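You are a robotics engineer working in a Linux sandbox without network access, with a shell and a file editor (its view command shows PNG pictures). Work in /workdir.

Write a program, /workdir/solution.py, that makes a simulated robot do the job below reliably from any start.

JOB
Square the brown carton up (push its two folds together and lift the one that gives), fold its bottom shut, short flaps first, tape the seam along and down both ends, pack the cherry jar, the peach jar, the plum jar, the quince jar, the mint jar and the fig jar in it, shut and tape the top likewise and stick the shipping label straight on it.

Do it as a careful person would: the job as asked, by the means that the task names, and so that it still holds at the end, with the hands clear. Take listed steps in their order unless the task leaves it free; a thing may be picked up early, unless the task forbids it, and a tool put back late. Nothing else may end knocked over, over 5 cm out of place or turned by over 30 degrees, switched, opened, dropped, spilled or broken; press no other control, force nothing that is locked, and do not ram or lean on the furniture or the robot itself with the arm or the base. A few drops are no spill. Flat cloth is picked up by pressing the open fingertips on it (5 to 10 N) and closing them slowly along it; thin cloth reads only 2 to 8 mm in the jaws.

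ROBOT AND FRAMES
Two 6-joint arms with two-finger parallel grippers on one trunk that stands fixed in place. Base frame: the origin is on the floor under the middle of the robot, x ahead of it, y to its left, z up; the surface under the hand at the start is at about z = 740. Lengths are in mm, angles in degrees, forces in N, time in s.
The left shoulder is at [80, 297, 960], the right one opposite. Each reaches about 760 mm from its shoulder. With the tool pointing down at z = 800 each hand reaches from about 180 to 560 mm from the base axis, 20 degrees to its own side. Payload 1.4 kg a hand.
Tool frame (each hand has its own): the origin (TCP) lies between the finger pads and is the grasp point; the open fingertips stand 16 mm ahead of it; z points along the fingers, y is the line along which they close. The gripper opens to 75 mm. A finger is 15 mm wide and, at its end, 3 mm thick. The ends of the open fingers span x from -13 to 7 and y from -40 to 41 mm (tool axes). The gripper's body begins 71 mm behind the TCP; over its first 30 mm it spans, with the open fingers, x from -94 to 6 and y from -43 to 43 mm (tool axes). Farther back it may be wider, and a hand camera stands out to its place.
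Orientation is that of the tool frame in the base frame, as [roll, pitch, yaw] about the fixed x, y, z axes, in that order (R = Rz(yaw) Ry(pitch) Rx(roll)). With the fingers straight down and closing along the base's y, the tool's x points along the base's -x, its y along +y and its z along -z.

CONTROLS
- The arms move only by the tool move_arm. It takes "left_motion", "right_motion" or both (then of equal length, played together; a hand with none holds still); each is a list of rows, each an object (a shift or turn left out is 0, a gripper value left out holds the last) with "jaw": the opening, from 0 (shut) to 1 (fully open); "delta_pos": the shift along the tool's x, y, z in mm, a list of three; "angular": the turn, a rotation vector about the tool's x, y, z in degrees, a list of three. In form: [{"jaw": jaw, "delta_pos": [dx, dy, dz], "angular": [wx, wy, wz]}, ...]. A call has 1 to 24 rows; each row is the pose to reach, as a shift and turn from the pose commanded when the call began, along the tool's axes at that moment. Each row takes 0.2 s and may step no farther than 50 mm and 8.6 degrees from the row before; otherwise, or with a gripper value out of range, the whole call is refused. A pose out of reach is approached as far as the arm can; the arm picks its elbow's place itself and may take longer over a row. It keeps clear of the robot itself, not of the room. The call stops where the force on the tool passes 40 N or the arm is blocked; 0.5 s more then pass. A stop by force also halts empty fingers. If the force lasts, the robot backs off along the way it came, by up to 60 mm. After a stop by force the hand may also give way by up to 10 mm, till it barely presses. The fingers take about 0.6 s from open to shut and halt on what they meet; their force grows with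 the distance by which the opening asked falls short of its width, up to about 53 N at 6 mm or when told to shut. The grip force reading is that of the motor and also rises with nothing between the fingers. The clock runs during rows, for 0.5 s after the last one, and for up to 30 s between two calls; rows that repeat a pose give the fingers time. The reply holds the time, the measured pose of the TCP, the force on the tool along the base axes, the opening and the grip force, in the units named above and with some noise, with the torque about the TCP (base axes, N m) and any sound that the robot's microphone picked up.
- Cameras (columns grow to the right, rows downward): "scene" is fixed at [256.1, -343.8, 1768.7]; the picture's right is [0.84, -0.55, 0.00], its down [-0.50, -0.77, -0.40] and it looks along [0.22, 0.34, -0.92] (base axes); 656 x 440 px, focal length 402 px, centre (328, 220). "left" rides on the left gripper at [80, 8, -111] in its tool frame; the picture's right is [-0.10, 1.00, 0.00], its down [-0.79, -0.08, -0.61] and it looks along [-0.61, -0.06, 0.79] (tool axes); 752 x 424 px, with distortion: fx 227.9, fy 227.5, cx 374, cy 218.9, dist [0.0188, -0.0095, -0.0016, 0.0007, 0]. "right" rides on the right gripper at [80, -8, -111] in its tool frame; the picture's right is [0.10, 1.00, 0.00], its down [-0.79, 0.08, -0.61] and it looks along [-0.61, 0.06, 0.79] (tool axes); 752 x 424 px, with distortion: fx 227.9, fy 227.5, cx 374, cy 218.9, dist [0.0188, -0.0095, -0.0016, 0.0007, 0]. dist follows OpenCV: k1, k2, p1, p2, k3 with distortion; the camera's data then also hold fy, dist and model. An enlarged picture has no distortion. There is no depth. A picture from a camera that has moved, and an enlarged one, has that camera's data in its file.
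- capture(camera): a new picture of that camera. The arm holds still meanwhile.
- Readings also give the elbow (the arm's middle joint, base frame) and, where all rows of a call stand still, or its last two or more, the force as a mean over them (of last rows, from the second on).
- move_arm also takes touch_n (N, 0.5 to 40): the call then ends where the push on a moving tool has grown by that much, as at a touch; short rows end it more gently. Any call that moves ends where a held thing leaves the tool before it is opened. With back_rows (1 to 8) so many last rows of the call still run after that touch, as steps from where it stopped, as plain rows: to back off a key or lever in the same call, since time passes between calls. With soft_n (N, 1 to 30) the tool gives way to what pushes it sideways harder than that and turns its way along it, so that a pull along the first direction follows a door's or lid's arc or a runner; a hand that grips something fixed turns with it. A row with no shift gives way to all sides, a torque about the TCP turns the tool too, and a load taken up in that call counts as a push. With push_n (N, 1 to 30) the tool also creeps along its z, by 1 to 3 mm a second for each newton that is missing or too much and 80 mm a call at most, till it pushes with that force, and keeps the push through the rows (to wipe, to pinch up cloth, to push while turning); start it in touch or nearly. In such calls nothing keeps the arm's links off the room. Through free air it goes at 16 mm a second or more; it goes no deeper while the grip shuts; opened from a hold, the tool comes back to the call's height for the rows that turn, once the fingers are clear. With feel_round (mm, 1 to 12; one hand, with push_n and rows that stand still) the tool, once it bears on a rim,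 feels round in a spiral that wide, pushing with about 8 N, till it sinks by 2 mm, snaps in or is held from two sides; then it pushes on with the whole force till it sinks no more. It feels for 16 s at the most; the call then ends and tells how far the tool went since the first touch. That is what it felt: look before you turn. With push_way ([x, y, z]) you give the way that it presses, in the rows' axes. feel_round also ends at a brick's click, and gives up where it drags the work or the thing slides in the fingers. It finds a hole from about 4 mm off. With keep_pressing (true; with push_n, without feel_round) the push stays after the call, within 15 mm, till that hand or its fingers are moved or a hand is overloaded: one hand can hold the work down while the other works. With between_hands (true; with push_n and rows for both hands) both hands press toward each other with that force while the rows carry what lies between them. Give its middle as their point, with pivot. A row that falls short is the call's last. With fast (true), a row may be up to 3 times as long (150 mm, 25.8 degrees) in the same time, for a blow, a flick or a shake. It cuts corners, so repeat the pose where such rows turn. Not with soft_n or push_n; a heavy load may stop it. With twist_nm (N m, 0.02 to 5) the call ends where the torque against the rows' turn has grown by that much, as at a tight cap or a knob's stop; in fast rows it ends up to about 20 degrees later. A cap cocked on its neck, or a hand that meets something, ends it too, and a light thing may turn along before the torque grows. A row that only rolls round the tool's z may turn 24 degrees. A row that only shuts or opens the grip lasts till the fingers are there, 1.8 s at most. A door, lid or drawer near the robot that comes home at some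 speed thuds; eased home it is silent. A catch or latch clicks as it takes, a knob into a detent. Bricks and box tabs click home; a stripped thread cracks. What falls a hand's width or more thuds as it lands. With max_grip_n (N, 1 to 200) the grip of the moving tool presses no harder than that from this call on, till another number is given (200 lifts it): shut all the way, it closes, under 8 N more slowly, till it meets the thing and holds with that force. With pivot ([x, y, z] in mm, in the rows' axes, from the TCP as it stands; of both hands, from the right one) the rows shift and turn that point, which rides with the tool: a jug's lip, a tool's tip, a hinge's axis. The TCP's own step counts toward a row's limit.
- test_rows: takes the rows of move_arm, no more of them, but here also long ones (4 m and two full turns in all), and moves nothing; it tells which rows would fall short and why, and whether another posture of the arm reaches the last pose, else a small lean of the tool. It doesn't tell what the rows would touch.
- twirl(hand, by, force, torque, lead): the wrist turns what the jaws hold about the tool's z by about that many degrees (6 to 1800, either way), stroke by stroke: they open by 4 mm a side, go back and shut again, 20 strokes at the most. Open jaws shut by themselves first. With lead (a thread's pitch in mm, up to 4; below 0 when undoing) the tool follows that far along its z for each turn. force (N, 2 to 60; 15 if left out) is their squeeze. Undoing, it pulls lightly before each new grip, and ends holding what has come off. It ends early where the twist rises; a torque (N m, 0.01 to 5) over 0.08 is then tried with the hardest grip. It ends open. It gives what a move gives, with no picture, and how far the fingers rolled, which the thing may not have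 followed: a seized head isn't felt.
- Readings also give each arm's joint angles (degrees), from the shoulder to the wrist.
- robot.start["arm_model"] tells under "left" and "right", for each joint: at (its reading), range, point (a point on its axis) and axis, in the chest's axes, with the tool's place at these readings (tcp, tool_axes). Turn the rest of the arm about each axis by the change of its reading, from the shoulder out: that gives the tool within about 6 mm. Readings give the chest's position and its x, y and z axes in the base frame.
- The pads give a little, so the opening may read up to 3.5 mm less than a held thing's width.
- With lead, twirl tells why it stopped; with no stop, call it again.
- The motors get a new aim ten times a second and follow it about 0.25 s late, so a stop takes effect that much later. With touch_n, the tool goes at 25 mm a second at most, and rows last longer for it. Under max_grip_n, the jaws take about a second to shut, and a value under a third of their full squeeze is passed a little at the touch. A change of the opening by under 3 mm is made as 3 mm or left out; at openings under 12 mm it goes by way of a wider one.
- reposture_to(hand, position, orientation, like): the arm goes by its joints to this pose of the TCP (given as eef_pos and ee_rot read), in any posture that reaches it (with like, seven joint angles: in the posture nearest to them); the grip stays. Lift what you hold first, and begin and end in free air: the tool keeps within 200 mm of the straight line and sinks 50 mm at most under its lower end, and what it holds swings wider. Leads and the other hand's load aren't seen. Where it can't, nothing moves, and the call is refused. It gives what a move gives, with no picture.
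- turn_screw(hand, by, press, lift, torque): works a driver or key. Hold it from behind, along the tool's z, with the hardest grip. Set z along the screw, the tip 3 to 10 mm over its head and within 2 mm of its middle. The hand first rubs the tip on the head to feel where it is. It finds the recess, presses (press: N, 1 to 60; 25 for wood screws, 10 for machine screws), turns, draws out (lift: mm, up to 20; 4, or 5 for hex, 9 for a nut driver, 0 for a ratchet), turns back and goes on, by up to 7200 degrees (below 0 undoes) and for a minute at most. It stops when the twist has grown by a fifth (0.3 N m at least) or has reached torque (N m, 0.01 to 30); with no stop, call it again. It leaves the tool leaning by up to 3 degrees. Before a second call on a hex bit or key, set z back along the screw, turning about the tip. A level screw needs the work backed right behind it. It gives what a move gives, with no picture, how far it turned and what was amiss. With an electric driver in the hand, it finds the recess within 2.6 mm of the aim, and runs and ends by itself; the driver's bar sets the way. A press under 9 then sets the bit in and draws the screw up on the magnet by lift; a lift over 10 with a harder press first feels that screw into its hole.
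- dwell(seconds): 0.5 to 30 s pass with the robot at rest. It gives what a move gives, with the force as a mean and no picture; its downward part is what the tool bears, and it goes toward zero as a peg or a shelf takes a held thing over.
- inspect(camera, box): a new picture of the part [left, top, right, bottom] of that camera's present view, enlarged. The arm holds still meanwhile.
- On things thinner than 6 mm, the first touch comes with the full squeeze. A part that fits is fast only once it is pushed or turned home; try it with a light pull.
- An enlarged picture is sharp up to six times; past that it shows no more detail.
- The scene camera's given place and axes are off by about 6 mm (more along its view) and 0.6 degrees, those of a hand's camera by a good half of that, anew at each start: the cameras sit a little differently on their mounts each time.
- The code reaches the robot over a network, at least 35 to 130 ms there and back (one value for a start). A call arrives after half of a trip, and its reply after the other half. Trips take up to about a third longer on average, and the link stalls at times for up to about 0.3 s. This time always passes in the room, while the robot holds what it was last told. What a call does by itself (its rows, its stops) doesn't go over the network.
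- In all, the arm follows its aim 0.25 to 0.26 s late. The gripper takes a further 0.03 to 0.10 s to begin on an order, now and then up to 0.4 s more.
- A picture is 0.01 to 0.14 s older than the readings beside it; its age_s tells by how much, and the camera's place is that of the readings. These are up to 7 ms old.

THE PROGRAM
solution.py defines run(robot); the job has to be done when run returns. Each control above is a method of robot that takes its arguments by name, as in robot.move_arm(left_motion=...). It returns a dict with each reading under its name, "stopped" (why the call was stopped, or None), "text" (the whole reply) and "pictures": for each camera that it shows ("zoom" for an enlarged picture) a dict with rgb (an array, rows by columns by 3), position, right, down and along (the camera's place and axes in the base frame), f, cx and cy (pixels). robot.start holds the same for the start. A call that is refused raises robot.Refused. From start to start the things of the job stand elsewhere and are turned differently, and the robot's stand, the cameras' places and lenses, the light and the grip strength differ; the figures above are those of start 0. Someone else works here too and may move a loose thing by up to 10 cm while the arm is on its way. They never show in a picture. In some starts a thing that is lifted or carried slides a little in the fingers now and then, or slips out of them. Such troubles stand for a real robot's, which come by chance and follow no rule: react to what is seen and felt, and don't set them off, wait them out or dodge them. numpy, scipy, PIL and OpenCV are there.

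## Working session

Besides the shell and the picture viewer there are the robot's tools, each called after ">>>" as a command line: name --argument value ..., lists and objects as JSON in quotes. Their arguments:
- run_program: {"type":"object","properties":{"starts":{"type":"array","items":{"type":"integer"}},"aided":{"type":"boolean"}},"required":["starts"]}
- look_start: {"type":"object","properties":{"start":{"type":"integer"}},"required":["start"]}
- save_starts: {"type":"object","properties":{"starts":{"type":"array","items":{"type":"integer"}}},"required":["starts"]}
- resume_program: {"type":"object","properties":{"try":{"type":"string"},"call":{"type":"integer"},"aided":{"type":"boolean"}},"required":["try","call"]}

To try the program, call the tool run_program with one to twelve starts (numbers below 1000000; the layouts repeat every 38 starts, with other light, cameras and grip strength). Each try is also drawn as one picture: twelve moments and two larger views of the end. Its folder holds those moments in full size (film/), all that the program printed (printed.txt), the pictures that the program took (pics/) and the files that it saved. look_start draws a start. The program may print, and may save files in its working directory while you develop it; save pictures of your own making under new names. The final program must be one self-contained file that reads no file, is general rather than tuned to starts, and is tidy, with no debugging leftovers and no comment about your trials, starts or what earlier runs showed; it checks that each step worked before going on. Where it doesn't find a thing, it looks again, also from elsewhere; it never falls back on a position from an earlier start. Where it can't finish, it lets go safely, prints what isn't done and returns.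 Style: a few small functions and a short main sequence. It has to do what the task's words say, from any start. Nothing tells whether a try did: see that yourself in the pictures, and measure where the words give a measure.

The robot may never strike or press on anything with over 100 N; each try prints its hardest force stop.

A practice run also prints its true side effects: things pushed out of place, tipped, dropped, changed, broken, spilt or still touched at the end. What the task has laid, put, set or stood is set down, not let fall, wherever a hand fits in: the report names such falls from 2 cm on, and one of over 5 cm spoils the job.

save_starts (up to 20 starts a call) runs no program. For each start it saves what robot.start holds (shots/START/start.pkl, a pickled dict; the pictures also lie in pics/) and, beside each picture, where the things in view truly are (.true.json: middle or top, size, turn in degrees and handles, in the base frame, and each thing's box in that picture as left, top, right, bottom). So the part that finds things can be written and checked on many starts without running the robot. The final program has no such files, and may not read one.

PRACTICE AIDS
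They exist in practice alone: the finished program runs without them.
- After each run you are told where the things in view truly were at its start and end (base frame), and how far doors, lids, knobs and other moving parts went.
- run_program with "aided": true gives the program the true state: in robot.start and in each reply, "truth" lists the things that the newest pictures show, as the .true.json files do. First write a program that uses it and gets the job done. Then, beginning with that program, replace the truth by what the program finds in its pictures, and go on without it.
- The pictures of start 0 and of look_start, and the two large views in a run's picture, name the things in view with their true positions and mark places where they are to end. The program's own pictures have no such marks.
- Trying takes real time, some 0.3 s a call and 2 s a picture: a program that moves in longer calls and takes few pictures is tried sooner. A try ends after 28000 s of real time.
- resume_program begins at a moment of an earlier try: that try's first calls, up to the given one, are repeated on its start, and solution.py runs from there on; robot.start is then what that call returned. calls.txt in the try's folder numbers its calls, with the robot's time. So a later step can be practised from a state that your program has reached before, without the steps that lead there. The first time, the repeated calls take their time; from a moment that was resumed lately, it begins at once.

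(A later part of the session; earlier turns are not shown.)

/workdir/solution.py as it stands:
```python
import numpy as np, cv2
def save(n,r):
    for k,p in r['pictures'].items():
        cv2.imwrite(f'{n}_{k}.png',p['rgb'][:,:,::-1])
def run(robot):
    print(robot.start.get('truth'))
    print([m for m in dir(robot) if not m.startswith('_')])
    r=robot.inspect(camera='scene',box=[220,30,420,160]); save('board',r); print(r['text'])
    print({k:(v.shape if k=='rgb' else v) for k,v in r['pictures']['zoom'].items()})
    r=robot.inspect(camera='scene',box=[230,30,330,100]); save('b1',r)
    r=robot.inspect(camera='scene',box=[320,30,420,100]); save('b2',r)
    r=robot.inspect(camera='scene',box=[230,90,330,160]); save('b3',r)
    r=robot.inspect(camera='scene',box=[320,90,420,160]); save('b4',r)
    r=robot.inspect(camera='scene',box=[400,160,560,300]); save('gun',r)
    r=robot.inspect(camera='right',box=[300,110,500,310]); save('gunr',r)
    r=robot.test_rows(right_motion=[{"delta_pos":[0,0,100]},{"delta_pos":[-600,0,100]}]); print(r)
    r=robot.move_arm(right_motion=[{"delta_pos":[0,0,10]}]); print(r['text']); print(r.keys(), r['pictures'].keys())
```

View /workdir/pics/a.png

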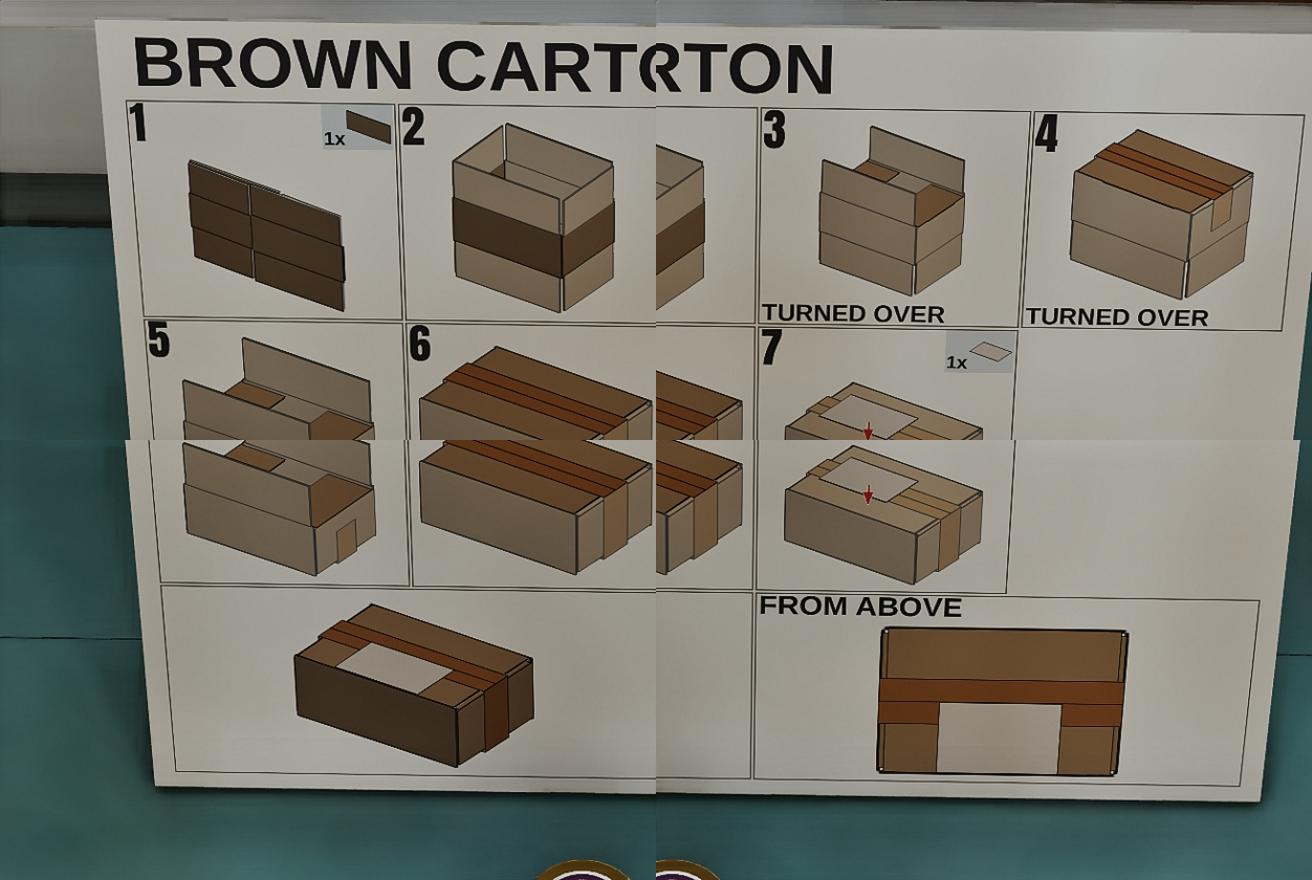

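View /workdir/pics/b.png

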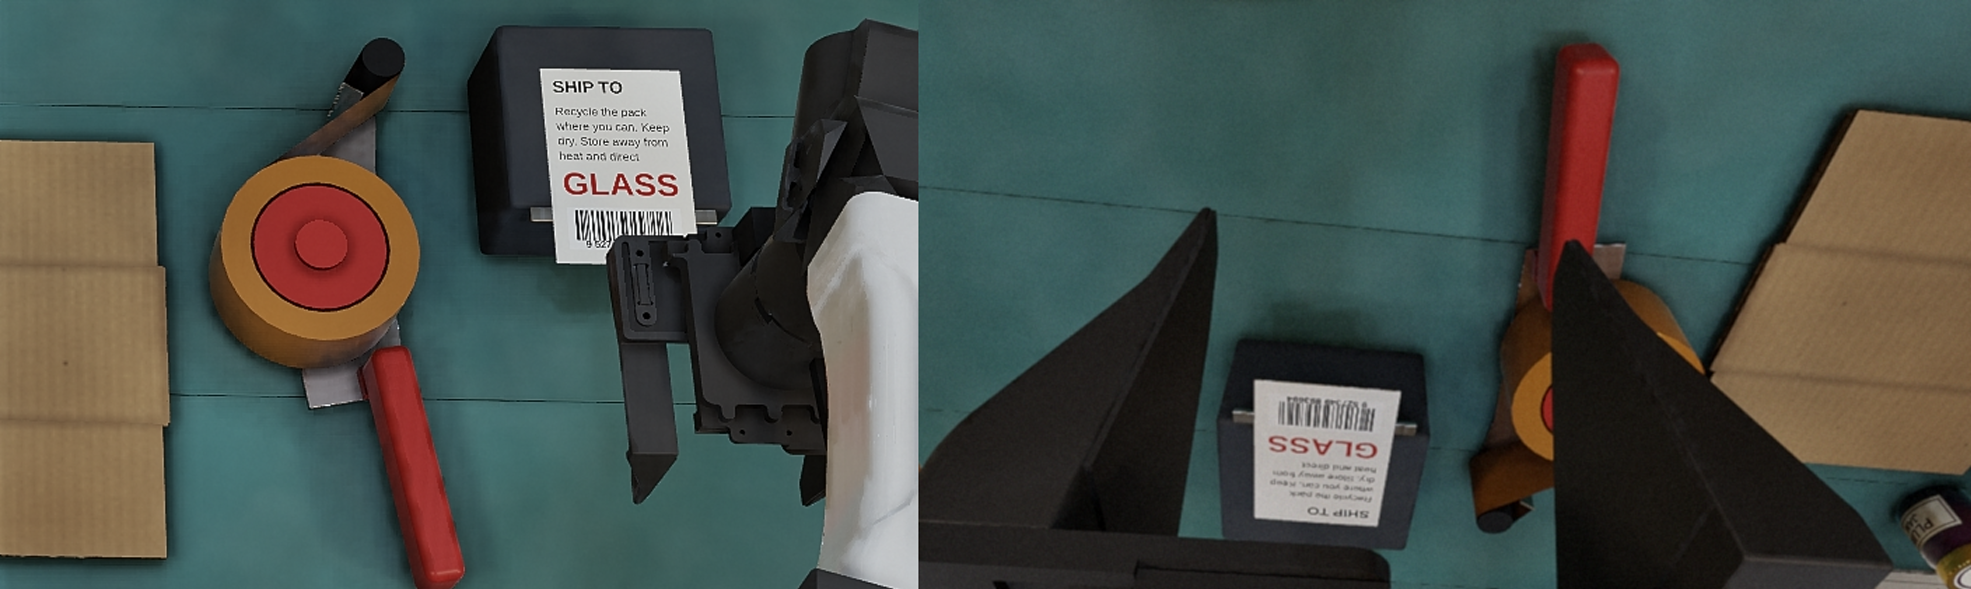

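View /workdir/runs/003_start29/film.png

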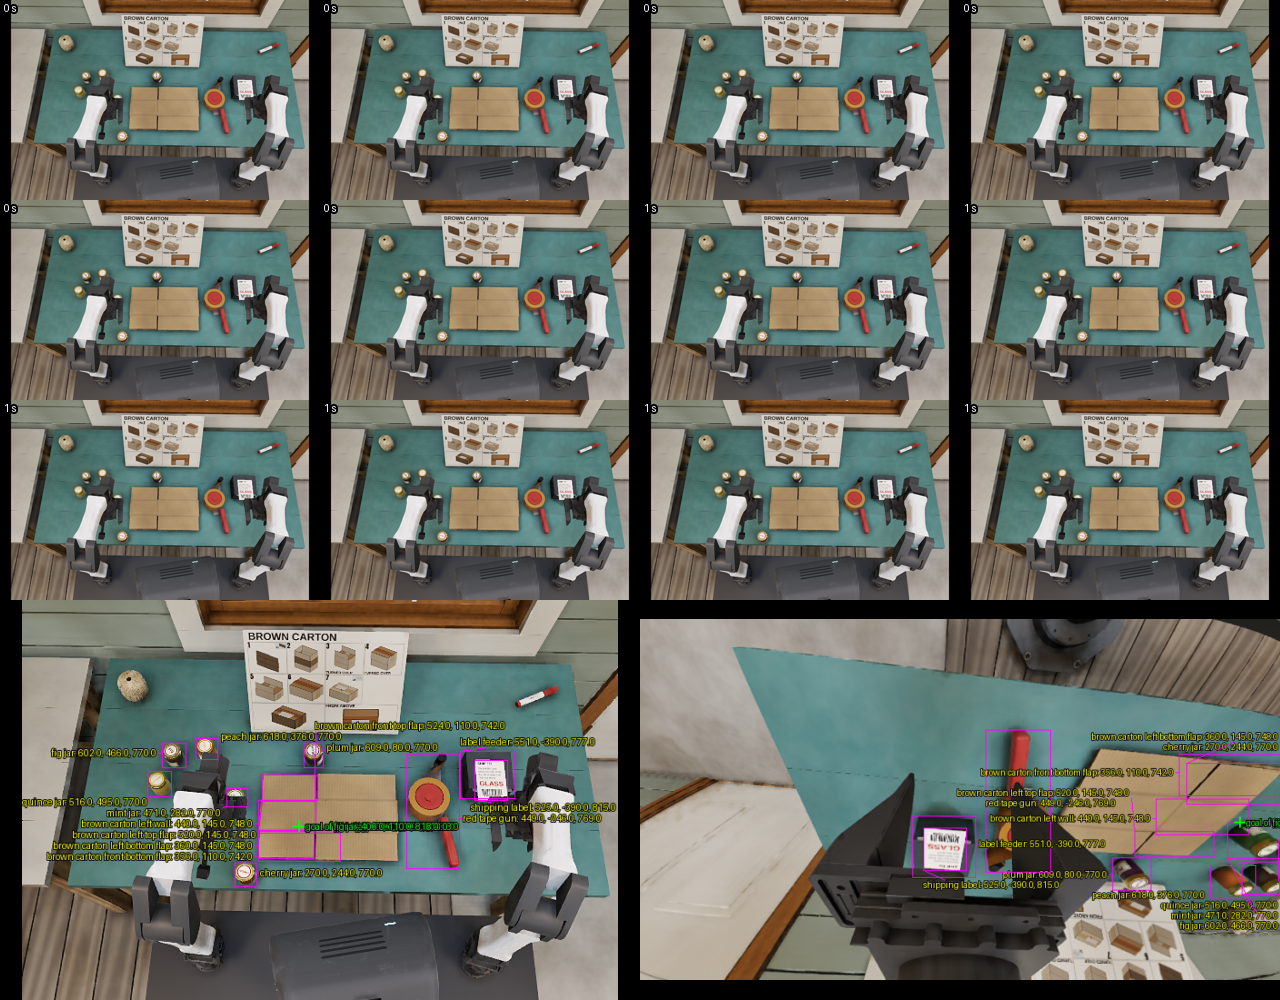

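```bash
mkdir -p /workdir/dev; cd /workdir/dev; cat > kin.py <<'E'
import pickle, numpy as np
from scipy.spatial.transform import Rotation as Rot
for i in (0,1,29):
  s=pickle.load(open(f'../shots/{i}/start.pkl','rb'))
  for side in ('left','right'):
    m=s['arm_model'][side]
    at=np.array(m['at']);P=np.array(m['point']);A=np.array(m['axis'])
    q0=np.array([0,0,0,90,90,90,0.])
    T=np.eye(4);out=[]
    for j in range(7):
        if j==2: continue
        out.append((np.round(T[:3,:3]@P[j]+T[:3,3],1),np.round(T[:3,:3]@A[j],3)))
        R=Rot.from_rotvec(A[j]/np.linalg.norm(A[j])*np.radians(q0[j]-at[j])).as_matrix()
        E=np.eye(4);E[:3,:3]=R;E[:3,3]=P[j]-R@P[j];T=T@E
    print(i,side)
    if i==0:
        for o in out: print('  ',o)
    print('  tcp',np.round(T[:3,:3]@m['tcp']+T[:3,3],1),np.round(T[:3,:3]@np.array(m['tool_axes']).T,3).tolist())
for i in range(38):
    s=pickle.load(open(f'../shots/{i}/start.pkl','rb'))
    print(i,s['left_eef_pos'],s['left_ee_rot'],s['right_eef_pos'],s['right_ee_rot'])
E
python3 kin.py
```

```text
0 left
   (array([ 60. , 300. , -40.9]), array([ 0.,  0., -1.]))
   (array([ 80., 300.,   0.]), array([0., 1., 0.]))
   (array([ 80., 300., 264.]), array([ 0.,  1., -0.]))
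   (array([325. , 299.9, 324.1]), array([ 0.,  1., -0.]))
   (array([364.5, 300. , 250. ]), array([ 1., -0.,  0.]))
   (array([325. , 300. , 214.7]), array([-0., -0.,  1.]))
  tcp [281.  300.   83.7] [[-1.0, 0.0, 0.0], [0.0, 1.0, 0.0], [-0.0, 0.0, -1.0]]
0 right
   (array([  60. , -300. ,  -40.9]), array([0., 0., 1.]))
   (array([  80., -300.,    0.]), array([-0.,  1.,  0.]))
   (array([  80., -300.,  264.]), array([-0.,  1., -0.]))
   (array([ 325., -300.,  324.]), array([-0.,  1.,  0.]))
   (array([ 364.5, -300. ,  250.1]), array([-1., -0., -0.]))
   (array([ 325.1, -300. ,  214.7]), array([ 0.,  0., -1.]))
  tcp [ 281.  -300.    83.7] [[-1.0, -0.0, 0.0], [-0.0, 1.0, 0.0], [-0.0, 0.0, -1.0]]
1 left
  tcp [281.  300.   83.7] [[-1.0, 0.0, -0.0], [0.0, 1.0, 0.0], [0.0, 0.0, -1.0]]
1 right
  tcp [ 281.  -300.    83.6] [[-1.0, -0.0, 0.0], [-0.0, 1.0, -0.0], [-0.0, -0.0, -1.0]]
29 left
  tcp [281.  300.   83.7] [[-1.0, -0.0, 0.0], [-0.0, 1.0, 0.0], [0.0, -0.0, -1.0]]
29 right
  tcp [ 281.  -300.    83.7] [[-1.0, 0.0, 0.0], [0.0, 1.0, 0.0], [-0.0, 0.0, -1.0]]
0 [304.2, 254.1, 1012.3] [-179.9, 0.5, 179.6] [272.1, -24.3, 965.5] [179.5, 0.0, -179.5]
1 [304.3, 357.4, 964.5] [179.9, 0.4, 179.4] [272.4, -17.7, 965.1] [179.4, 0.0, -179.4]
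2 [294.9, 264.7, 964.4] [-179.9, 0.4, 179.5] [273.7, -24.5, 965.1] [179.7, 0.4, -179.4]
3 [194.6, 522.6, 963.3] [179.5, -0.1, -179.4] [272.7, 3.4, 965.6] [179.4, -0.1, -179.4]
4 [314.2, 280.2, 1015.5] [179.6, 0.4, 179.4] [272.2, -20.3, 965.5] [179.4, -0.1, -179.5]
5 [217.2, 502.5, 1020.3] [179.5, -0.1, -179.5] [267.5, -65.2, 964.7] [-179.9, 0.7, -179.6]
6 [305.6, 252.0, 964.0] [179.8, 0.3, 179.5] [272.5, -11.7, 965.1] [179.4, -0.1, -179.5]
7 [295.7, 262.4, 964.5] [-179.5, 0.3, 179.5] [273.5, 10.2, 986.1] [179.7, 0.3, -179.4]
8 [304.0, 254.3, 965.1] [180.0, 0.4, 179.5] [270.4, -37.0, 995.4] [179.4, 0.1, -179.4]
9 [181.9, 528.2, 962.9] [179.5, -0.2, -179.5] [272.8, -2.3, 965.1] [179.4, -0.1, -179.5]
10 [335.4, 266.3, 964.6] [179.9, 0.4, 179.4] [268.5, -45.7, 965.0] [179.3, -0.1, -179.4]
11 [327.6, 292.3, 1023.2] [179.6, 0.4, 179.6] [272.8, -7.6, 965.1] [179.4, -0.1, -179.5]
12 [158.9, 537.6, 964.2] [179.5, 0.0, -179.4] [273.8, 14.1, 966.5] [179.6, 0.3, -179.5]
13 [311.8, 242.8, 1004.0] [-179.5, 0.3, 179.5] [269.6, -55.3, 964.5] [-180.0, 0.6, -179.6]
14 [219.4, 506.1, 963.0] [179.7, -0.1, -179.4] [290.1, -409.7, 964.1] [-179.9, -0.5, 179.4]
15 [320.3, 232.8, 964.2] [-179.9, 0.4, 179.4] [273.1, -8.7, 965.5] [179.3, 0.0, -179.6]
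16 [235.5, 487.0, 964.3] [-180.0, -0.8, -179.5] [314.9, -114.6, 964.8] [179.9, 0.5, -179.4]
17 [307.8, 313.4, 964.3] [-179.6, 0.4, 179.5] [270.6, 43.6, 965.3] [179.8, 0.3, -179.5]
18 [289.2, 351.1, 964.5] [179.4, 0.4, 179.3] [272.9, 6.6, 965.5] [179.3, 0.0, -179.4]
19 [274.2, 287.4, 964.2] [179.5, 0.4, 179.4] [271.1, -31.2, 965.0] [179.5, 0.0, -179.5]
20 [277.0, 284.5, 964.9] [179.6, 0.4, 179.6] [272.9, 4.1, 966.6] [179.5, 0.0, -179.4]
21 [260.1, 389.4, 1025.1] [-179.8, 0.5, -179.5] [270.1, 48.4, 965.2] [179.6, 0.3, -179.5]
22 [320.3, 234.3, 964.4] [179.7, 0.5, 179.5] [267.9, -60.2, 964.7] [179.9, 0.5, -179.6]
23 [276.3, 284.7, 964.3] [179.9, 0.4, 179.5] [273.4, -5.2, 965.4] [179.4, 0.0, -179.5]
24 [299.2, 260.8, 964.4] [179.7, 0.5, 179.4] [273.3, 2.9, 965.6] [179.3, 0.0, -179.3]
25 [307.1, 248.1, 964.8] [-179.4, 0.3, 179.5] [269.2, -56.3, 964.5] [-179.9, 0.5, -179.4]
26 [291.3, 413.1, 965.2] [179.3, 0.1, -179.5] [269.6, 41.6, 966.7] [179.4, -0.2, -179.5]
27 [286.4, 322.5, 964.4] [179.5, 0.4, 179.4] [271.4, 25.8, 965.6] [179.4, -0.1, -179.4]
28 [281.6, 370.1, 964.3] [180.0, 0.5, 179.4] [273.6, 14.7, 965.1] [179.7, 0.3, -179.4]
29 [285.9, 275.3, 964.2] [179.7, 0.3, 179.5] [303.6, -378.9, 961.6] [-179.7, -0.6, 179.5]
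30 [300.2, 299.5, 964.5] [-179.6, 0.5, 179.5] [273.9, -19.0, 964.9] [179.7, 0.5, -179.5]
31 [303.9, 250.0, 991.0] [-179.7, -0.4, 179.5] [269.5, -51.6, 964.7] [179.8, 0.4, -179.4]
32 [311.2, 244.6, 996.5] [-179.8, 0.3, 179.5] [269.2, -53.3, 1006.6] [179.8, 0.4, -179.4]
33 [303.9, 252.5, 964.3] [179.5, -0.4, 179.4] [303.2, -380.0, 981.7] [-179.7, -0.7, 179.5]
34 [348.0, 190.8, 964.8] [179.9, 0.6, 179.4] [269.1, -58.8, 964.2] [-180.0, 0.7, -179.5]
35 [205.0, 514.8, 985.9] [179.7, 0.0, -179.5] [273.5, -7.8, 986.5] [179.7, 0.2, -179.6]
36 [288.0, 382.2, 964.3] [179.5, 0.3, 179.5] [272.9, 24.5, 965.1] [179.8, 0.4, -179.5]
37 [288.4, 272.4, 964.0] [179.7, 0.4, 179.5] [273.2, -2.2, 965.5] [179.5, 0.0, -179.5]
```

```bash
cd /workdir/dev; cat > base.py <<'E'
import numpy as np
import cv2
from scipy.spatial.transform import Rotation

TABLE = 740.0
SIDES = ('left', 'right')
X, Y, Z = np.eye(3)
DOWN = np.diag([-1.0, 1.0, -1.0])
LIMITS = np.array([[-148, 148], [-88, 118], [2, 175], [-88, 88], [2, 178], [-118, 118]], float)


def vec(*v):
    return np.array(v, float)


def unit(v):
    v = np.asarray(v, float)
    return v / np.linalg.norm(v)


def rot(axis, deg):
    return Rotation.from_rotvec(unit(axis) * np.radians(deg)).as_matrix()


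def rotvec(R):
    return np.degrees(Rotation.from_matrix(R).as_rotvec())


def turn(w):
    return Rotation.from_rotvec(np.radians(w)).as_matrix()


def pose(p, R=np.eye(3)):
    T = np.eye(4)
    T[:3, :3], T[:3, 3] = R, p
    return T


def at(T, p):
    return np.asarray(p, float) @ T[:3, :3].T + T[:3, 3]


def moved(T, d):
    return pose(T[:3, 3] + d, T[:3, :3])


def about(point, axis, deg):
    R = rot(axis, deg)
    return pose(point - R @ point, R)


def between(A, B, s):
    return pose(A[:3, 3] + s * (B[:3, 3] - A[:3, 3]), A[:3, :3] @ turn(s * rotvec(A[:3, :3].T @ B[:3, :3])))


def frame(z, x):
    """Tool axes with the fingers along z and the camera's side as near to x as can be."""
    z = unit(z)
    x = unit(x - np.dot(x, z) * z)
    return np.column_stack([x, np.cross(z, x), z])


inv = np.linalg.inv


def chain(side, q):
    """Joint places, joint axes and the tool's pose at the six joint angles q."""
    s = 1.0 if side == 'left' else -1.0
    places = [(60, 300 * s, 919), (80, 300 * s, 960), (80, 300 * s, 1224), (325, 300 * s, 1284), (325, 300 * s, 1210), (325, 300 * s, 1175)]
    axes = [-s * Z, Y, Y, Y, s * X, s * Z]
    T, P, A = np.eye(4), [], []
    for p, a, d in zip(places, axes, np.asarray(q) - (0, 0, 90, 90, 90, 0)):
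        P.append(at(T, p))
        A.append(T[:3, :3] @ a)
        T = T @ about(vec(*p), a, d)
    return np.array(P), np.array(A), T @ pose((281, 300 * s, 1043.7), DOWN)


def joints(side, T):
    """The joint angles that put the tool at T, or None if it is too far."""
    s = 1.0 if side == 'left' else -1.0
    w = at(T, (-44, 0, -166.3)) - (60, 300 * s, 960)
    az = np.arctan2(w[1], w[0])
    Rz = rot(Z, -np.degrees(az))
    R, w = Rz @ T[:3, :3], Rz @ w
    u = unit(R[:, 2] * (1, 0, 1))
    r, _, h = w - 74 * u - (20, 0, 0)
    fore = np.hypot(245, 60)
    c = (r * r + h * h - 264 ** 2 - fore ** 2) / (2 * 264 * fore)
    if abs(c) > 1:
        return None
    bend = np.arccos(c)
    q2 = np.degrees(np.arctan2(r, h) - np.arctan2(fore * np.sin(bend), 264 + fore * c))
    q3 = np.degrees(bend + np.arctan2(60, 245))
    pitch = np.degrees(np.arctan2(-u[0], -u[2]))
    lean = np.degrees(np.arcsin(np.clip(R[1, 2], -1, 1)))
    rest = (rot(Y, pitch) @ rot(X, lean)).T @ R @ DOWN.T
    q4 = (pitch - q2 - q3 + 180 + 180) % 360 - 180
    return vec(-s * np.degrees(az), q2, q3, q4, 90 + s * lean, s * np.degrees(np.arctan2(rest[1, 0], rest[0, 0])))


def margin(side, T):
    """Degrees between the joints at T and their nearest end; below 0 where T is out of reach."""
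    q = joints(side, T)
    if q is None:
        return -90.0
    return float(min((q - LIMITS[:, 0]).min(), (LIMITS[:, 1] - q).min(), q[2] - 22))
E
cat > t1.py <<'E'
from base import *
import pickle
for i in (0,3,9,29):
    s=pickle.load(open(f'../shots/{i}/start.pkl','rb'))
    for side in SIDES:
        q=np.delete(s[side+'_joint angles'],2)
        T=pose(s[side+'_eef_pos'],Rotation.from_euler('xyz',s[side+'_ee_rot'],degrees=True).as_matrix())
        F=chain(side,q)[2]
        print(side,np.round(F[:3,3]-T[:3,3],1),np.round(rotvec(F[:3,:3].T@T[:3,:3]),2),np.round(joints(side,T)-q,2))
rng=np.random.default_rng(0)
for k in range(6):
    side=SIDES[k%2]
    q=vec(*[rng.uniform(a,b) for a,b in [(-60,60),(0,50),(40,120),(-80,80),(20,160),(-110,110)]])
    print(np.round(joints(side,chain(side,q)[2])-q,2))
E
python3 t1.py
```

```text
left [0. 0. 0.] [ 0.02 -0.01  0.  ] [-0.   -0.02  0.02 -0.01 -0.02 -0.  ]
right [-0.1  0.2 -0.1] [ 0.07 -0.01  0.  ] [-0.    0.02 -0.06  0.08  0.06 -0.  ]
left [-0.2 -0.1  0.2] [0.06 0.05 0.  ] [ 0.01  0.11 -0.07  0.03 -0.    0.01]
right [-0.2 -0.2 -0.3] [-0.05 -0.08  0.  ] [ 0.01 -0.03 -0.04 -0.02  0.03  0.02]
left [ 0.2  0.2 -0.1] [-0.02  0.06  0.1 ] [ 0.04 -0.06  0.04  0.03  0.06 -0.06]
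right [ 0.3 -0.1  0.3] [ 0.03 -0.01  0.  ] [ 0.06 -0.01  0.09 -0.06  0.03  0.06]
left [-0.1 -0.1  0.2] [-0.03  0.02  0.1 ] [ 0.01  0.06 -0.01 -0.01  0.03 -0.09]
right [-0.1 -0.2  0.2] [-0.03 -0.11 -0.1 ] [ 0.03 -0.08  0.11 -0.12 -0.06 -0.07]
[ 0. -0.  0. -0.  0. -0.]
[ 0.  0. -0.  0.  0.  0.]
[ 0. -0. -0.  0.  0. -0.]
[ 0.  0.  0. -0.  0. -0.]
[-0. -0.  0. -0.  0. -0.]
[-0. -0. -0.  0. -0.  0.]
```

```bash
cd /workdir/dev; cat > rig0.py <<'E'

class Rig:
    """Both arms, driven by poses in the base frame."""

    def __init__(self, robot):
        self.robot, self.now = robot, robot.start
        self.aim = {s: pose(self.now[s + '_eef_pos'], DOWN) for s in SIDES}
        self.jaw = {s: 1.0 for s in SIDES}
        self.n = 0

    def call(self, name, **args):
        r = getattr(self.robot, name)(**args)
        self.n += 1
        if 'left_eef_pos' in r:
            self.now = r
        return r

    def tcp(self, s):
        return pose(self.now[s + '_eef_pos'], Rotation.from_euler('xyz', self.now[s + '_ee_rot'], degrees=True).as_matrix())

    def q(self, s):
        return np.delete(self.now[s + '_joint angles'], 2)

    def force(self, s):
        return vec(*self.now[s + '_force'])

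    def width(self, s):
        return self.now[s + '_grip_width']

    def move(self, paths, step=30.0, swing=7.0, jaw=None, hold=0, **options):
        paths = {s: [p] if isinstance(p, np.ndarray) else list(p) for s, p in paths.items()}
        legs = max(map(len, paths.values()))
        paths = {s: [self.aim[s]] + p + p[-1:] * (legs - len(p)) for s, p in paths.items()}
        for s, w in (jaw or {}).items():
            self.jaw[s] = float(np.clip(w / 75, 0, 1))
        rows = []
        for k in range(legs):
            n = max(max(np.linalg.norm(p[k + 1][:3, 3] - p[k][:3, 3]) / step,
                        np.linalg.norm(rotvec(p[k][:3, :3].T @ p[k + 1][:3, :3])) / swing) for p in paths.values())
            n = max(1, int(np.ceil(n - 1e-6)))
            rows += [{s: between(p[k], p[k + 1], (i + 1) / n) for s, p in paths.items()} for i in range(n)]
        rows += rows[-1:] * hold
        for s in paths:
            m = min(margin(s, r[s]) for r in rows)
            if m < 1:
                print('   !! margin', s, round(m, 1), [np.round(joints(s, r[s])) if joints(s, r[s]) is not None else None for r in rows if margin(s, r[s]) == m][0])
        for i in range(0, len(rows), 24):
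            part = rows[i:i + 24]
            args = {}
            for s in paths:
                steps = [inv(self.aim[s]) @ r[s] for r in part]
                args[s + '_motion'] = [{'jaw': self.jaw[s], 'delta_pos': D[:3, 3].tolist(), 'angular': rotvec(D[:3, :3]).tolist()} for D in steps]
            r = self.call('move_arm', **args, **options)
            extra = [l for l in r['text'].split('\n') if not l.startswith(('left_', 'right_', 'chest', 'time_s', 'left joints allow', 'right joints allow'))]
            if extra:
                print('   >>', extra)
            if r['stopped']:
                print('   stopped:', r['stopped'])
                for s in paths:
                    self.aim[s] = self.tcp(s)
                return r['stopped']
            for s in paths:
                self.aim[s] = part[-1][s]
        return None

    def go(self, s, *path, jaw=None, **options):
        return self.move({s: list(path) or [self.aim[s]]}, jaw=None if jaw is None else {s: jaw}, **options)

    def grip(self, s, w, **options):
        return self.go(s, jaw=w, hold=3, **options)

    def look(self, camera, box=None):
        if box is None:
            return self.call('capture', camera=camera)['pictures'][camera]
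        return self.call('inspect', camera=camera, box=[int(v) for v in box])['pictures']['zoom']

E
cat > dbg.py <<'E'

import pickle, base64, json
np.set_printoptions(precision=1, suppress=True, linewidth=200)
def truth(g):
    return {t['name'].replace('brown carton ', ''): t for t in g.now.get('truth', [])}
def show(g, tag='', sides=SIDES):
    out = f'[{g.n} {g.now["time_s"]:.0f}s] {tag}'
    for s in sides:
        T = g.tcp(s)
        out += f' | {s[0]} {T[:3,3]} off {T[:3,3]-g.aim[s][:3,3]} r{rotvec(T[:3,:3]@g.aim[s][:3,:3].T)} F{g.force(s)} w{g.width(s)}'
    print(out)
def angles(g):
    t = truth(g)
    print('      ', {''.join(w[0] for w in k.split()): v['now'] for k, v in t.items() if 'now' in v}, [(k[:8], v.get('centre'), v.get('yaw'), v.get('tilt')) for k, v in t.items() if k in ('brown carton', 'red tape gun')])
def snap(g, name, cam='scene', box=None):
    r = g.call('capture', camera=cam) if box is None else g.call('inspect', camera=cam, box=[int(v) for v in box])
    p = r['pictures'][cam if box is None else 'zoom']
    if 'truth' in r: g.now = dict(g.now, truth=r['truth'])
    cv2.imwrite(f'{name}.png', p['rgb'][:, :, ::-1])
    pickle.dump(dict(pic=p, now={k: v for k, v in g.now.items() if k != 'pictures'}, aim=dict(g.aim)), open(f'{name}.pkl', 'wb'))
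    return p
def mark(g, name, **extra):
    st = {k: v for k, v in g.__dict__.items() if k not in ('robot', 'now')}
    pickle.dump((st, extra), open(f'mark_{name}.pkl', 'wb'))
    print(f'== mark {name} call {g.n}')
def restore(robot):
    g = Rig(robot)
    if STATE:
        st, extra = pickle.loads(base64.b64decode(STATE))
        g.__dict__.update(st)
        return g, extra
    return g, {}

E
cat > b.py <<'E'
#!/usr/bin/env python3
"""b.py parts... [@run:mark]  -> ../solution.py"""
import sys, glob, base64, pickle
src=''; state=''
for a in sys.argv[1:]:
    if a.startswith('@'):
        r,m=a[1:].split(':')
        d=glob.glob(f'/workdir/runs/{int(r):03d}_*')[0]
        raw=open(f'{d}/mark_{m}.pkl','rb').read()
        state=base64.b64encode(raw).decode()
        import pickletools
        print('try',d.split('/')[-1],[l for l in open(d+'/printed.txt') if l.startswith(f'== mark {m} ')])
    else: src+=open(f'/workdir/dev/{a}.py').read()
open('/workdir/solution.py','w').write(src+f'\nSTATE = {state!r}\n')
compile(src,'solution','exec')
E
cat > m.py <<'E'
#!/usr/bin/env python3
"""m.py run cols scale names... -> pics/a.png"""
import sys,glob,cv2,numpy as np,os
d=glob.glob(f'/workdir/runs/{int(sys.argv[1]):03d}_*')[0]; cols=int(sys.argv[2]); sc=float(sys.argv[3])
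fs=[]
for n in sys.argv[4:]: fs+=sorted(glob.glob(f'{d}/{n}.png'))
ims=[]
for f in fs:
    im=cv2.imread(f); im=cv2.resize(im,None,fx=sc,fy=sc,interpolation=cv2.INTER_AREA if sc<1 else cv2.INTER_CUBIC)
    cv2.putText(im,os.path.basename(f)[:-4],(4,16),0,0.55,(0,255,255),2); ims.append(im)
h=max(i.shape[0] for i in ims); w=max(i.shape[1] for i in ims)
rows=(len(ims)+cols-1)//cols
out=np.zeros((rows*h,cols*w,3),np.uint8)
for k,i in enumerate(ims): out[k//cols*h:k//cols*h+i.shape[0],k%cols*w:k%cols*w+i.shape[1]]=i
cv2.imwrite('/workdir/pics/a.png',out); print(out.shape)
E
chmod +x b.py m.py
cat > e1.py <<'E'
def camat(c, target, up):
    """tool pose for right cam at c looking at target"""
    z = unit(vec(*target) - c)
    F = frame(z, vec(*up))
    R = F @ rot(Y, 37.7)
    return pose(vec(*c) - R @ vec(80, -8, -111), R)
def run(robot):
    g, _ = restore(robot)
    r = 'right'
    views = [((430,-240,1010),(560,-240,770),(-1,0,0)),((500,-230,980),(575,-240,770),(-1,0,0)),((480,-380,950),(575,-240,770),(0,-1,1)),((480,-100,960),(575,-240,770),(0,1,1))]
    Ts = [pose((420,-250,900), DOWN), pose((520,-255,850), DOWN), pose((545,-270,830), rot(Z,70)@rot(Y,-10)@DOWN), pose((545,-190,830), rot(Z,-70)@rot(Y,-10)@DOWN), pose((400,-250,830), rot(Y,-30)@DOWN), pose((470,-390,860), rot(Y,-25)@DOWN)]
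    for k,T in enumerate(Ts):
        g.go(r, moved(g.aim[r],(0,0,30)), moved(T,(0,0,30)), T); show(g,k,[r])
        p=snap(g,f'v{k}',r)
        tgt = vec(570,-240,770) if k in (1,2,3) else vec(449,-246,769) if k<5 else vec(500,-390,815)
        d=tgt-p['position']; u=p['cx']+p['f']*d@p['right']/(d@p['along']); v=p['cy']+p['f']*d@p['down']/(d@p['along'])
        h = 75 if k in (1,2,3) else 110
        snap(g,f'z{k}',r,[max(0,u-1.5*h),max(0,v-h),min(751,u+1.5*h),min(423,v+h)])
    g.go(r, pose((300,-450,960),DOWN))
    snap(g,'s0','scene',[425,160,495,210])
    snap(g,'s1','scene',[410,160,510,300])
E
./b.py base rig0 dbg e1
```

```text
(no output)
```

>>> run_program --starts '[29]'

```text
start 29: the program ran to its end; ended at 21 s after 21 calls; force stops 0; side effects: none; picture: runs/004_start29/film.png
truly, at the start (base frame, mm): brown carton middle [440.0, 110.0, 742.0], turned -90.0 degrees; cherry jar middle [270.0, 244.0, 770.0], turned 73.0 degrees; brown carton inside top [400.0, 110.0, 818.0], turned -90.0 degrees; peach jar middle [618.0, 376.0, 770.0], turned -163.0 degrees; plum jar middle [609.0, 80.0, 770.0], turned 8.0 degrees; quince jar middle [516.0, 495.0, 770.0], turned 133.0 degrees; mint jar middle [471.0, 282.0, 770.0], turned -102.0 degrees; fig jar middle [602.0, 466.0, 770.0], turned -133.0 degrees; shipping label middle [525.0, -390.0, 815.0], turned -90.0 degrees; brown carton left bottom flap middle [360.0, 145.0, 748.0], turned to 0.0 degrees (shut 90.0, open 0.0); brown carton front bottom flap middle [356.0, 110.0, 742.0], turned to 0.0 degrees (shut 90.0, open 0.0); red tape gun middle [449.0, -246.0, 769.0], turned 10.0 degrees; brown carton left wall middle [440.0, 145.0, 748.0], turned to 2.0 degrees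 (shut 90.0, open 0.0); label feeder middle [551.0, -390.0, 777.0], turned -90.0 degrees; brown carton left top flap middle [520.0, 145.0, 748.0], turned to 0.0 degrees (shut 90.0, open 0.0); brown carton front top flap middle [524.0, 110.0, 742.0], turned to 0.0 degrees (shut 90.0, open 0.0)
truly, at the end (base frame, mm): brown carton middle [440.0, 110.0, 742.0], turned -90.0 degrees; cherry jar middle [270.0, 244.0, 770.0], turned 73.0 degrees; brown carton inside top [400.0, 110.0, 818.0], turned -90.0 degrees; peach jar middle [618.0, 376.0, 770.0], turned -163.0 degrees; plum jar middle [609.0, 80.0, 770.0], turned 8.0 degrees; quince jar middle [516.0, 495.0, 770.0], turned 133.0 degrees; mint jar middle [471.0, 282.0, 770.0], turned -102.0 degrees; fig jar middle [602.0, 466.0, 770.0], turned -133.0 degrees; shipping label middle [525.0, -390.0, 815.0], turned -90.0 degrees; brown carton left bottom flap middle [360.0, 145.0, 748.0], turned to 0.0 degrees (shut 90.0, open 0.0); brown carton front bottom flap middle [356.0, 110.0, 742.0], turned to 0.0 degrees (shut 90.0, open 0.0); brown carton left wall middle [440.0, 145.0, 748.0], turned to 2.0 degrees (shut 90.0, open 0.0); label feeder middle [551.0, -390.0, 777.0], turned -90.0 degrees; red tape gun middle [449.0, -246.0, 769.0], turned 10.0 degrees; brown carton left top flap middle [520.0, 145.0, 748.0], turned to 0.0 degrees (shut 90.0, open 0.0); brown carton front top flap middle [524.0, 110.0, 742.0], turned to 0.0 degrees (shut 90.0, open 0.0)
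truly, parts that move: brown carton left bottom flap turns from 90 (shut) to 0 (open) degrees: 0 at the start, 0 to 0 on the way, 0 at the end; brown carton front bottom flap turns from 90 (shut) to 0 (open) degrees: 0 at the start, 0 to 0 on the way, 0 at the end; brown carton left wall turns from 90 (shut) to 0 (open) degrees: 2 at the start, 2 to 2 on the way, 2 at the end; brown carton left top flap turns from 90 (shut) to 0 (open) degrees: 0 at the start, 0 to 0 on the way, 0 at the end; brown carton front top flap turns from 90 (shut) to 0 (open) degrees: 0 at the start, 0 to 0 on the way, 0 at the end; brown carton right wall turns from 90 (shut) to 0 (open) degrees: 2 at the start, 2 to 2 on the way, 2 at the end; brown carton right bottom flap turns from 90 (shut) to 0 (open) degrees: -0 at the start, -0 to -0 on the way, -0 at the end; brown carton back wall turns from 90 (shut) to 0 (open) degrees: 178 at the start, 178 to 178 on the way, 178 at the end
[1 2s] 0 | r [ 415.8 -251.9  901.2] off [-4.2 -1.9  1.2] r[-0.2  1.5  0. ] F[-0.8 -0.9  2.4] w75.0
[4 4s] 1 | r [ 517.  -256.8  851.4] off [-3.  -1.8  1.4] r[-0.2  1.3 -1. ] F[-1.7  0.   1.4] w75.0
[7 8s] 2 | r [ 539.2 -274.2  830.1] off [-5.8 -4.2  0.1] r[-0.8  1.8 -1.5] F[-1.9 -0.3  3.1] w75.0
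[10 13s] 3 | r [ 539.7 -193.   829.3] off [-5.3 -3.  -0.7] r[-0.1  1.9  0.3] F[-2.5 -1.1  1.7] w75.0
[13 16s] 4 | r [ 393.  -253.6  828.2] off [-7.  -3.6 -1.8] r[-0.5  2.2 -1.6] F[0.2 0.9 3.4] w75.0
[16 19s] 5 | r [ 464.4 -392.   860.3] off [-5.6 -2.   0.3] r[-0.4  1.5 -1.3] F[0.5 0.2 3.2] w75.0
```

```bash
cd /workdir/dev; ./m.py 4 3 0.85 'z?' 's?' v1
```

```text
(1122, 1917, 3)
```

View /workdir/pics/a.png

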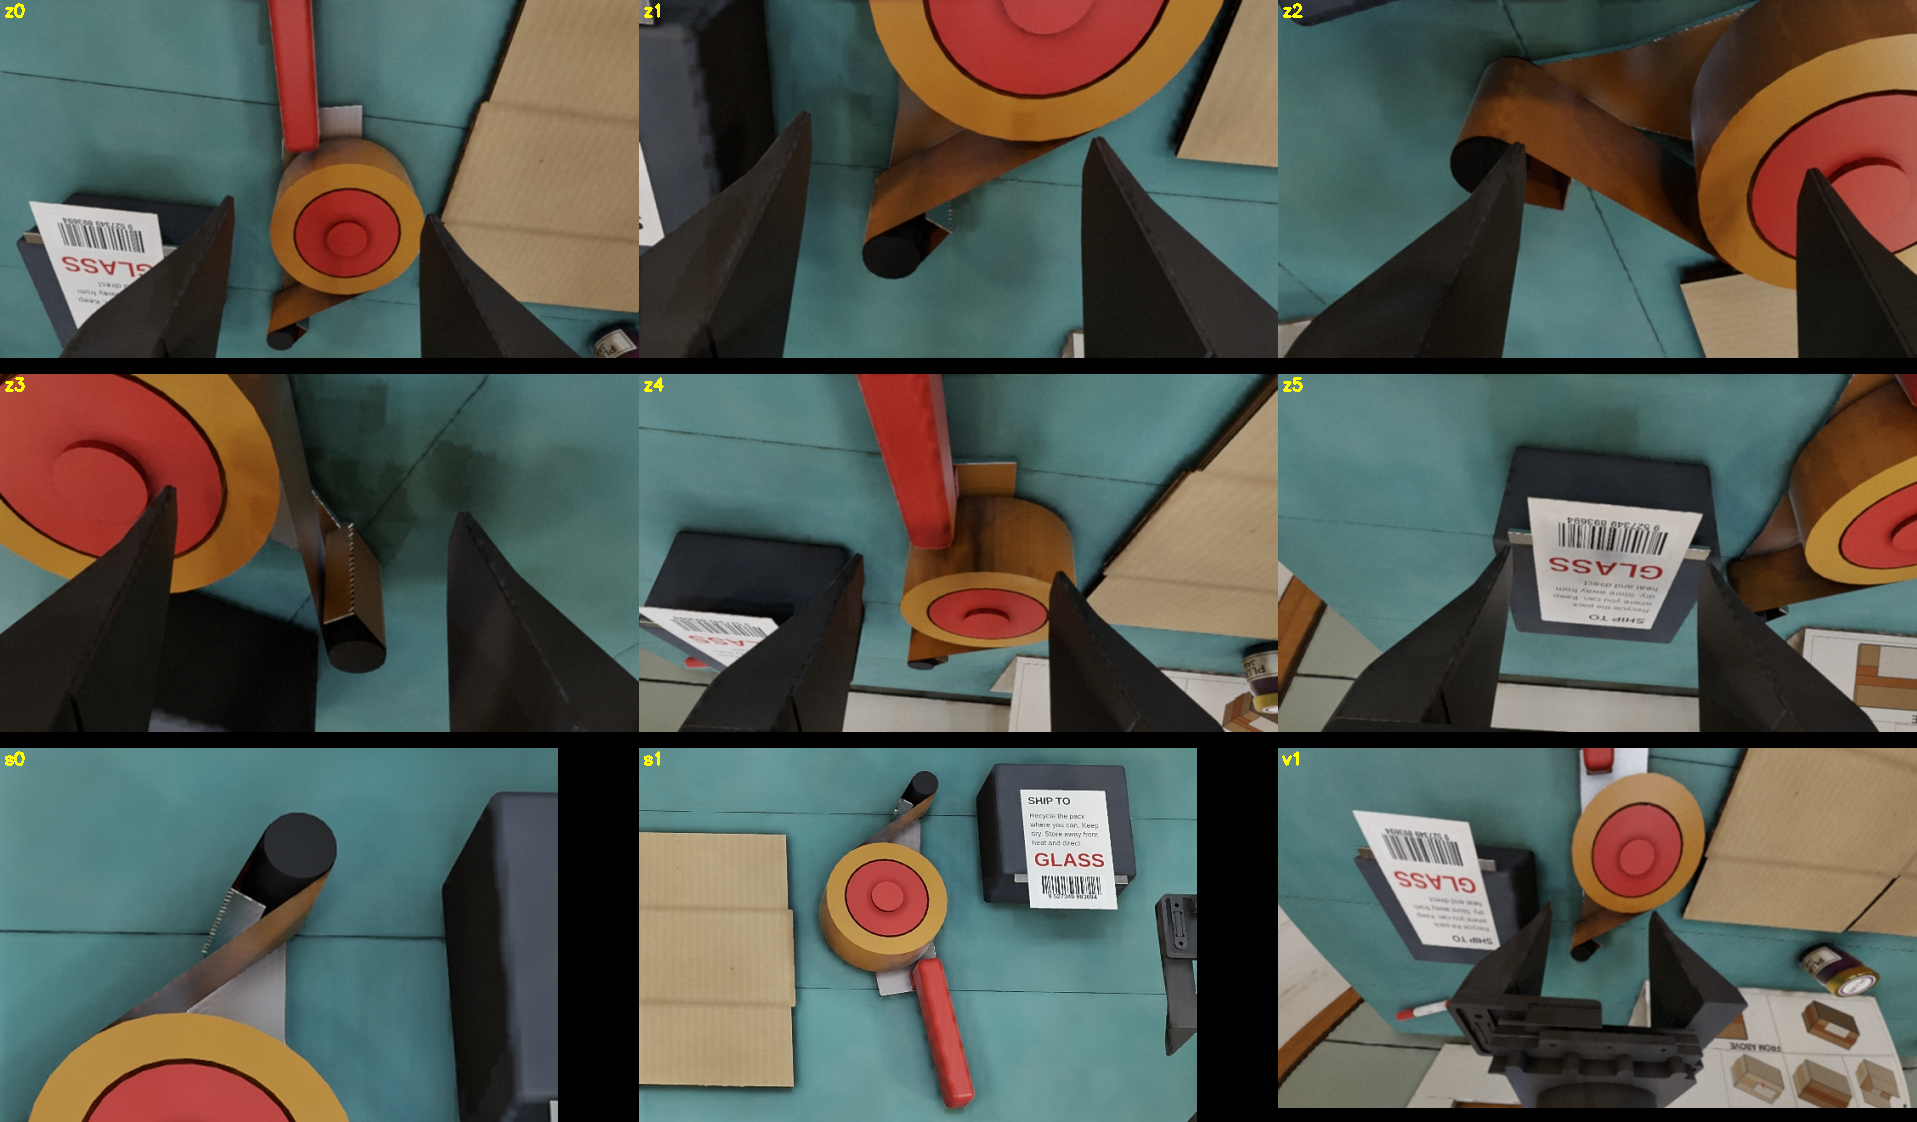

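```bash
cd /workdir/dev; cat > e2.py <<'E'
def run(robot):
    g, _ = restore(robot)
    L, R = SIDES
    RL = rot(X,-25)@DOWN; RR = rot(X,35)@DOWN
    g.move({L: pose((440,245,900),RL), R: pose((440,-175,900),RR)}, jaw={L:0,R:0}); show(g)
    snap(g,'a0'); angles(g)
    g.move({L: pose((440,243,780),RL), R: pose((440,-178,780),RR)}); show(g)
    g.go(L, pose((440,243,735),RL), touch_n=4, step=5); show(g,'touch')
    g.go(R, pose((440,-178,735),RR), touch_n=4, step=5); show(g,'touch')
    snap(g,'a1'); angles(g); snap(g,'l1',L); snap(g,'r1',R)
    mark(g,'down')
    g.move({L: moved(g.aim[L],(0,-16,0)), R: moved(g.aim[R],(0,25,0))}, step=5); show(g,'in')
    snap(g,'a2'); angles(g)
    p0 = g.aim[R][:3,3].copy()
    last=0
    for a in (10,20,40,60,80,90):
        path=[pose(p0+vec(0,150*(1-np.cos(np.radians(b)))+min(b,10)*0.6,150*np.sin(np.radians(b))*(1-0.2*b/90)),RR) for b in np.arange(last+2.5,a+.1,2.5)]
        last=a
        g.go(R,*path); show(g,a); snap(g,f'b{a}'); angles(g)
    mark(g,'up')
    g.go(R,moved(g.aim[R],(0,-120,0)),step=10); show(g); snap(g,'c0'); angles(g)
    g.call('dwell',seconds=10); snap(g,'c1'); angles(g)
E
./b.py base rig0 dbg e2
```

```text
(no output)
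```

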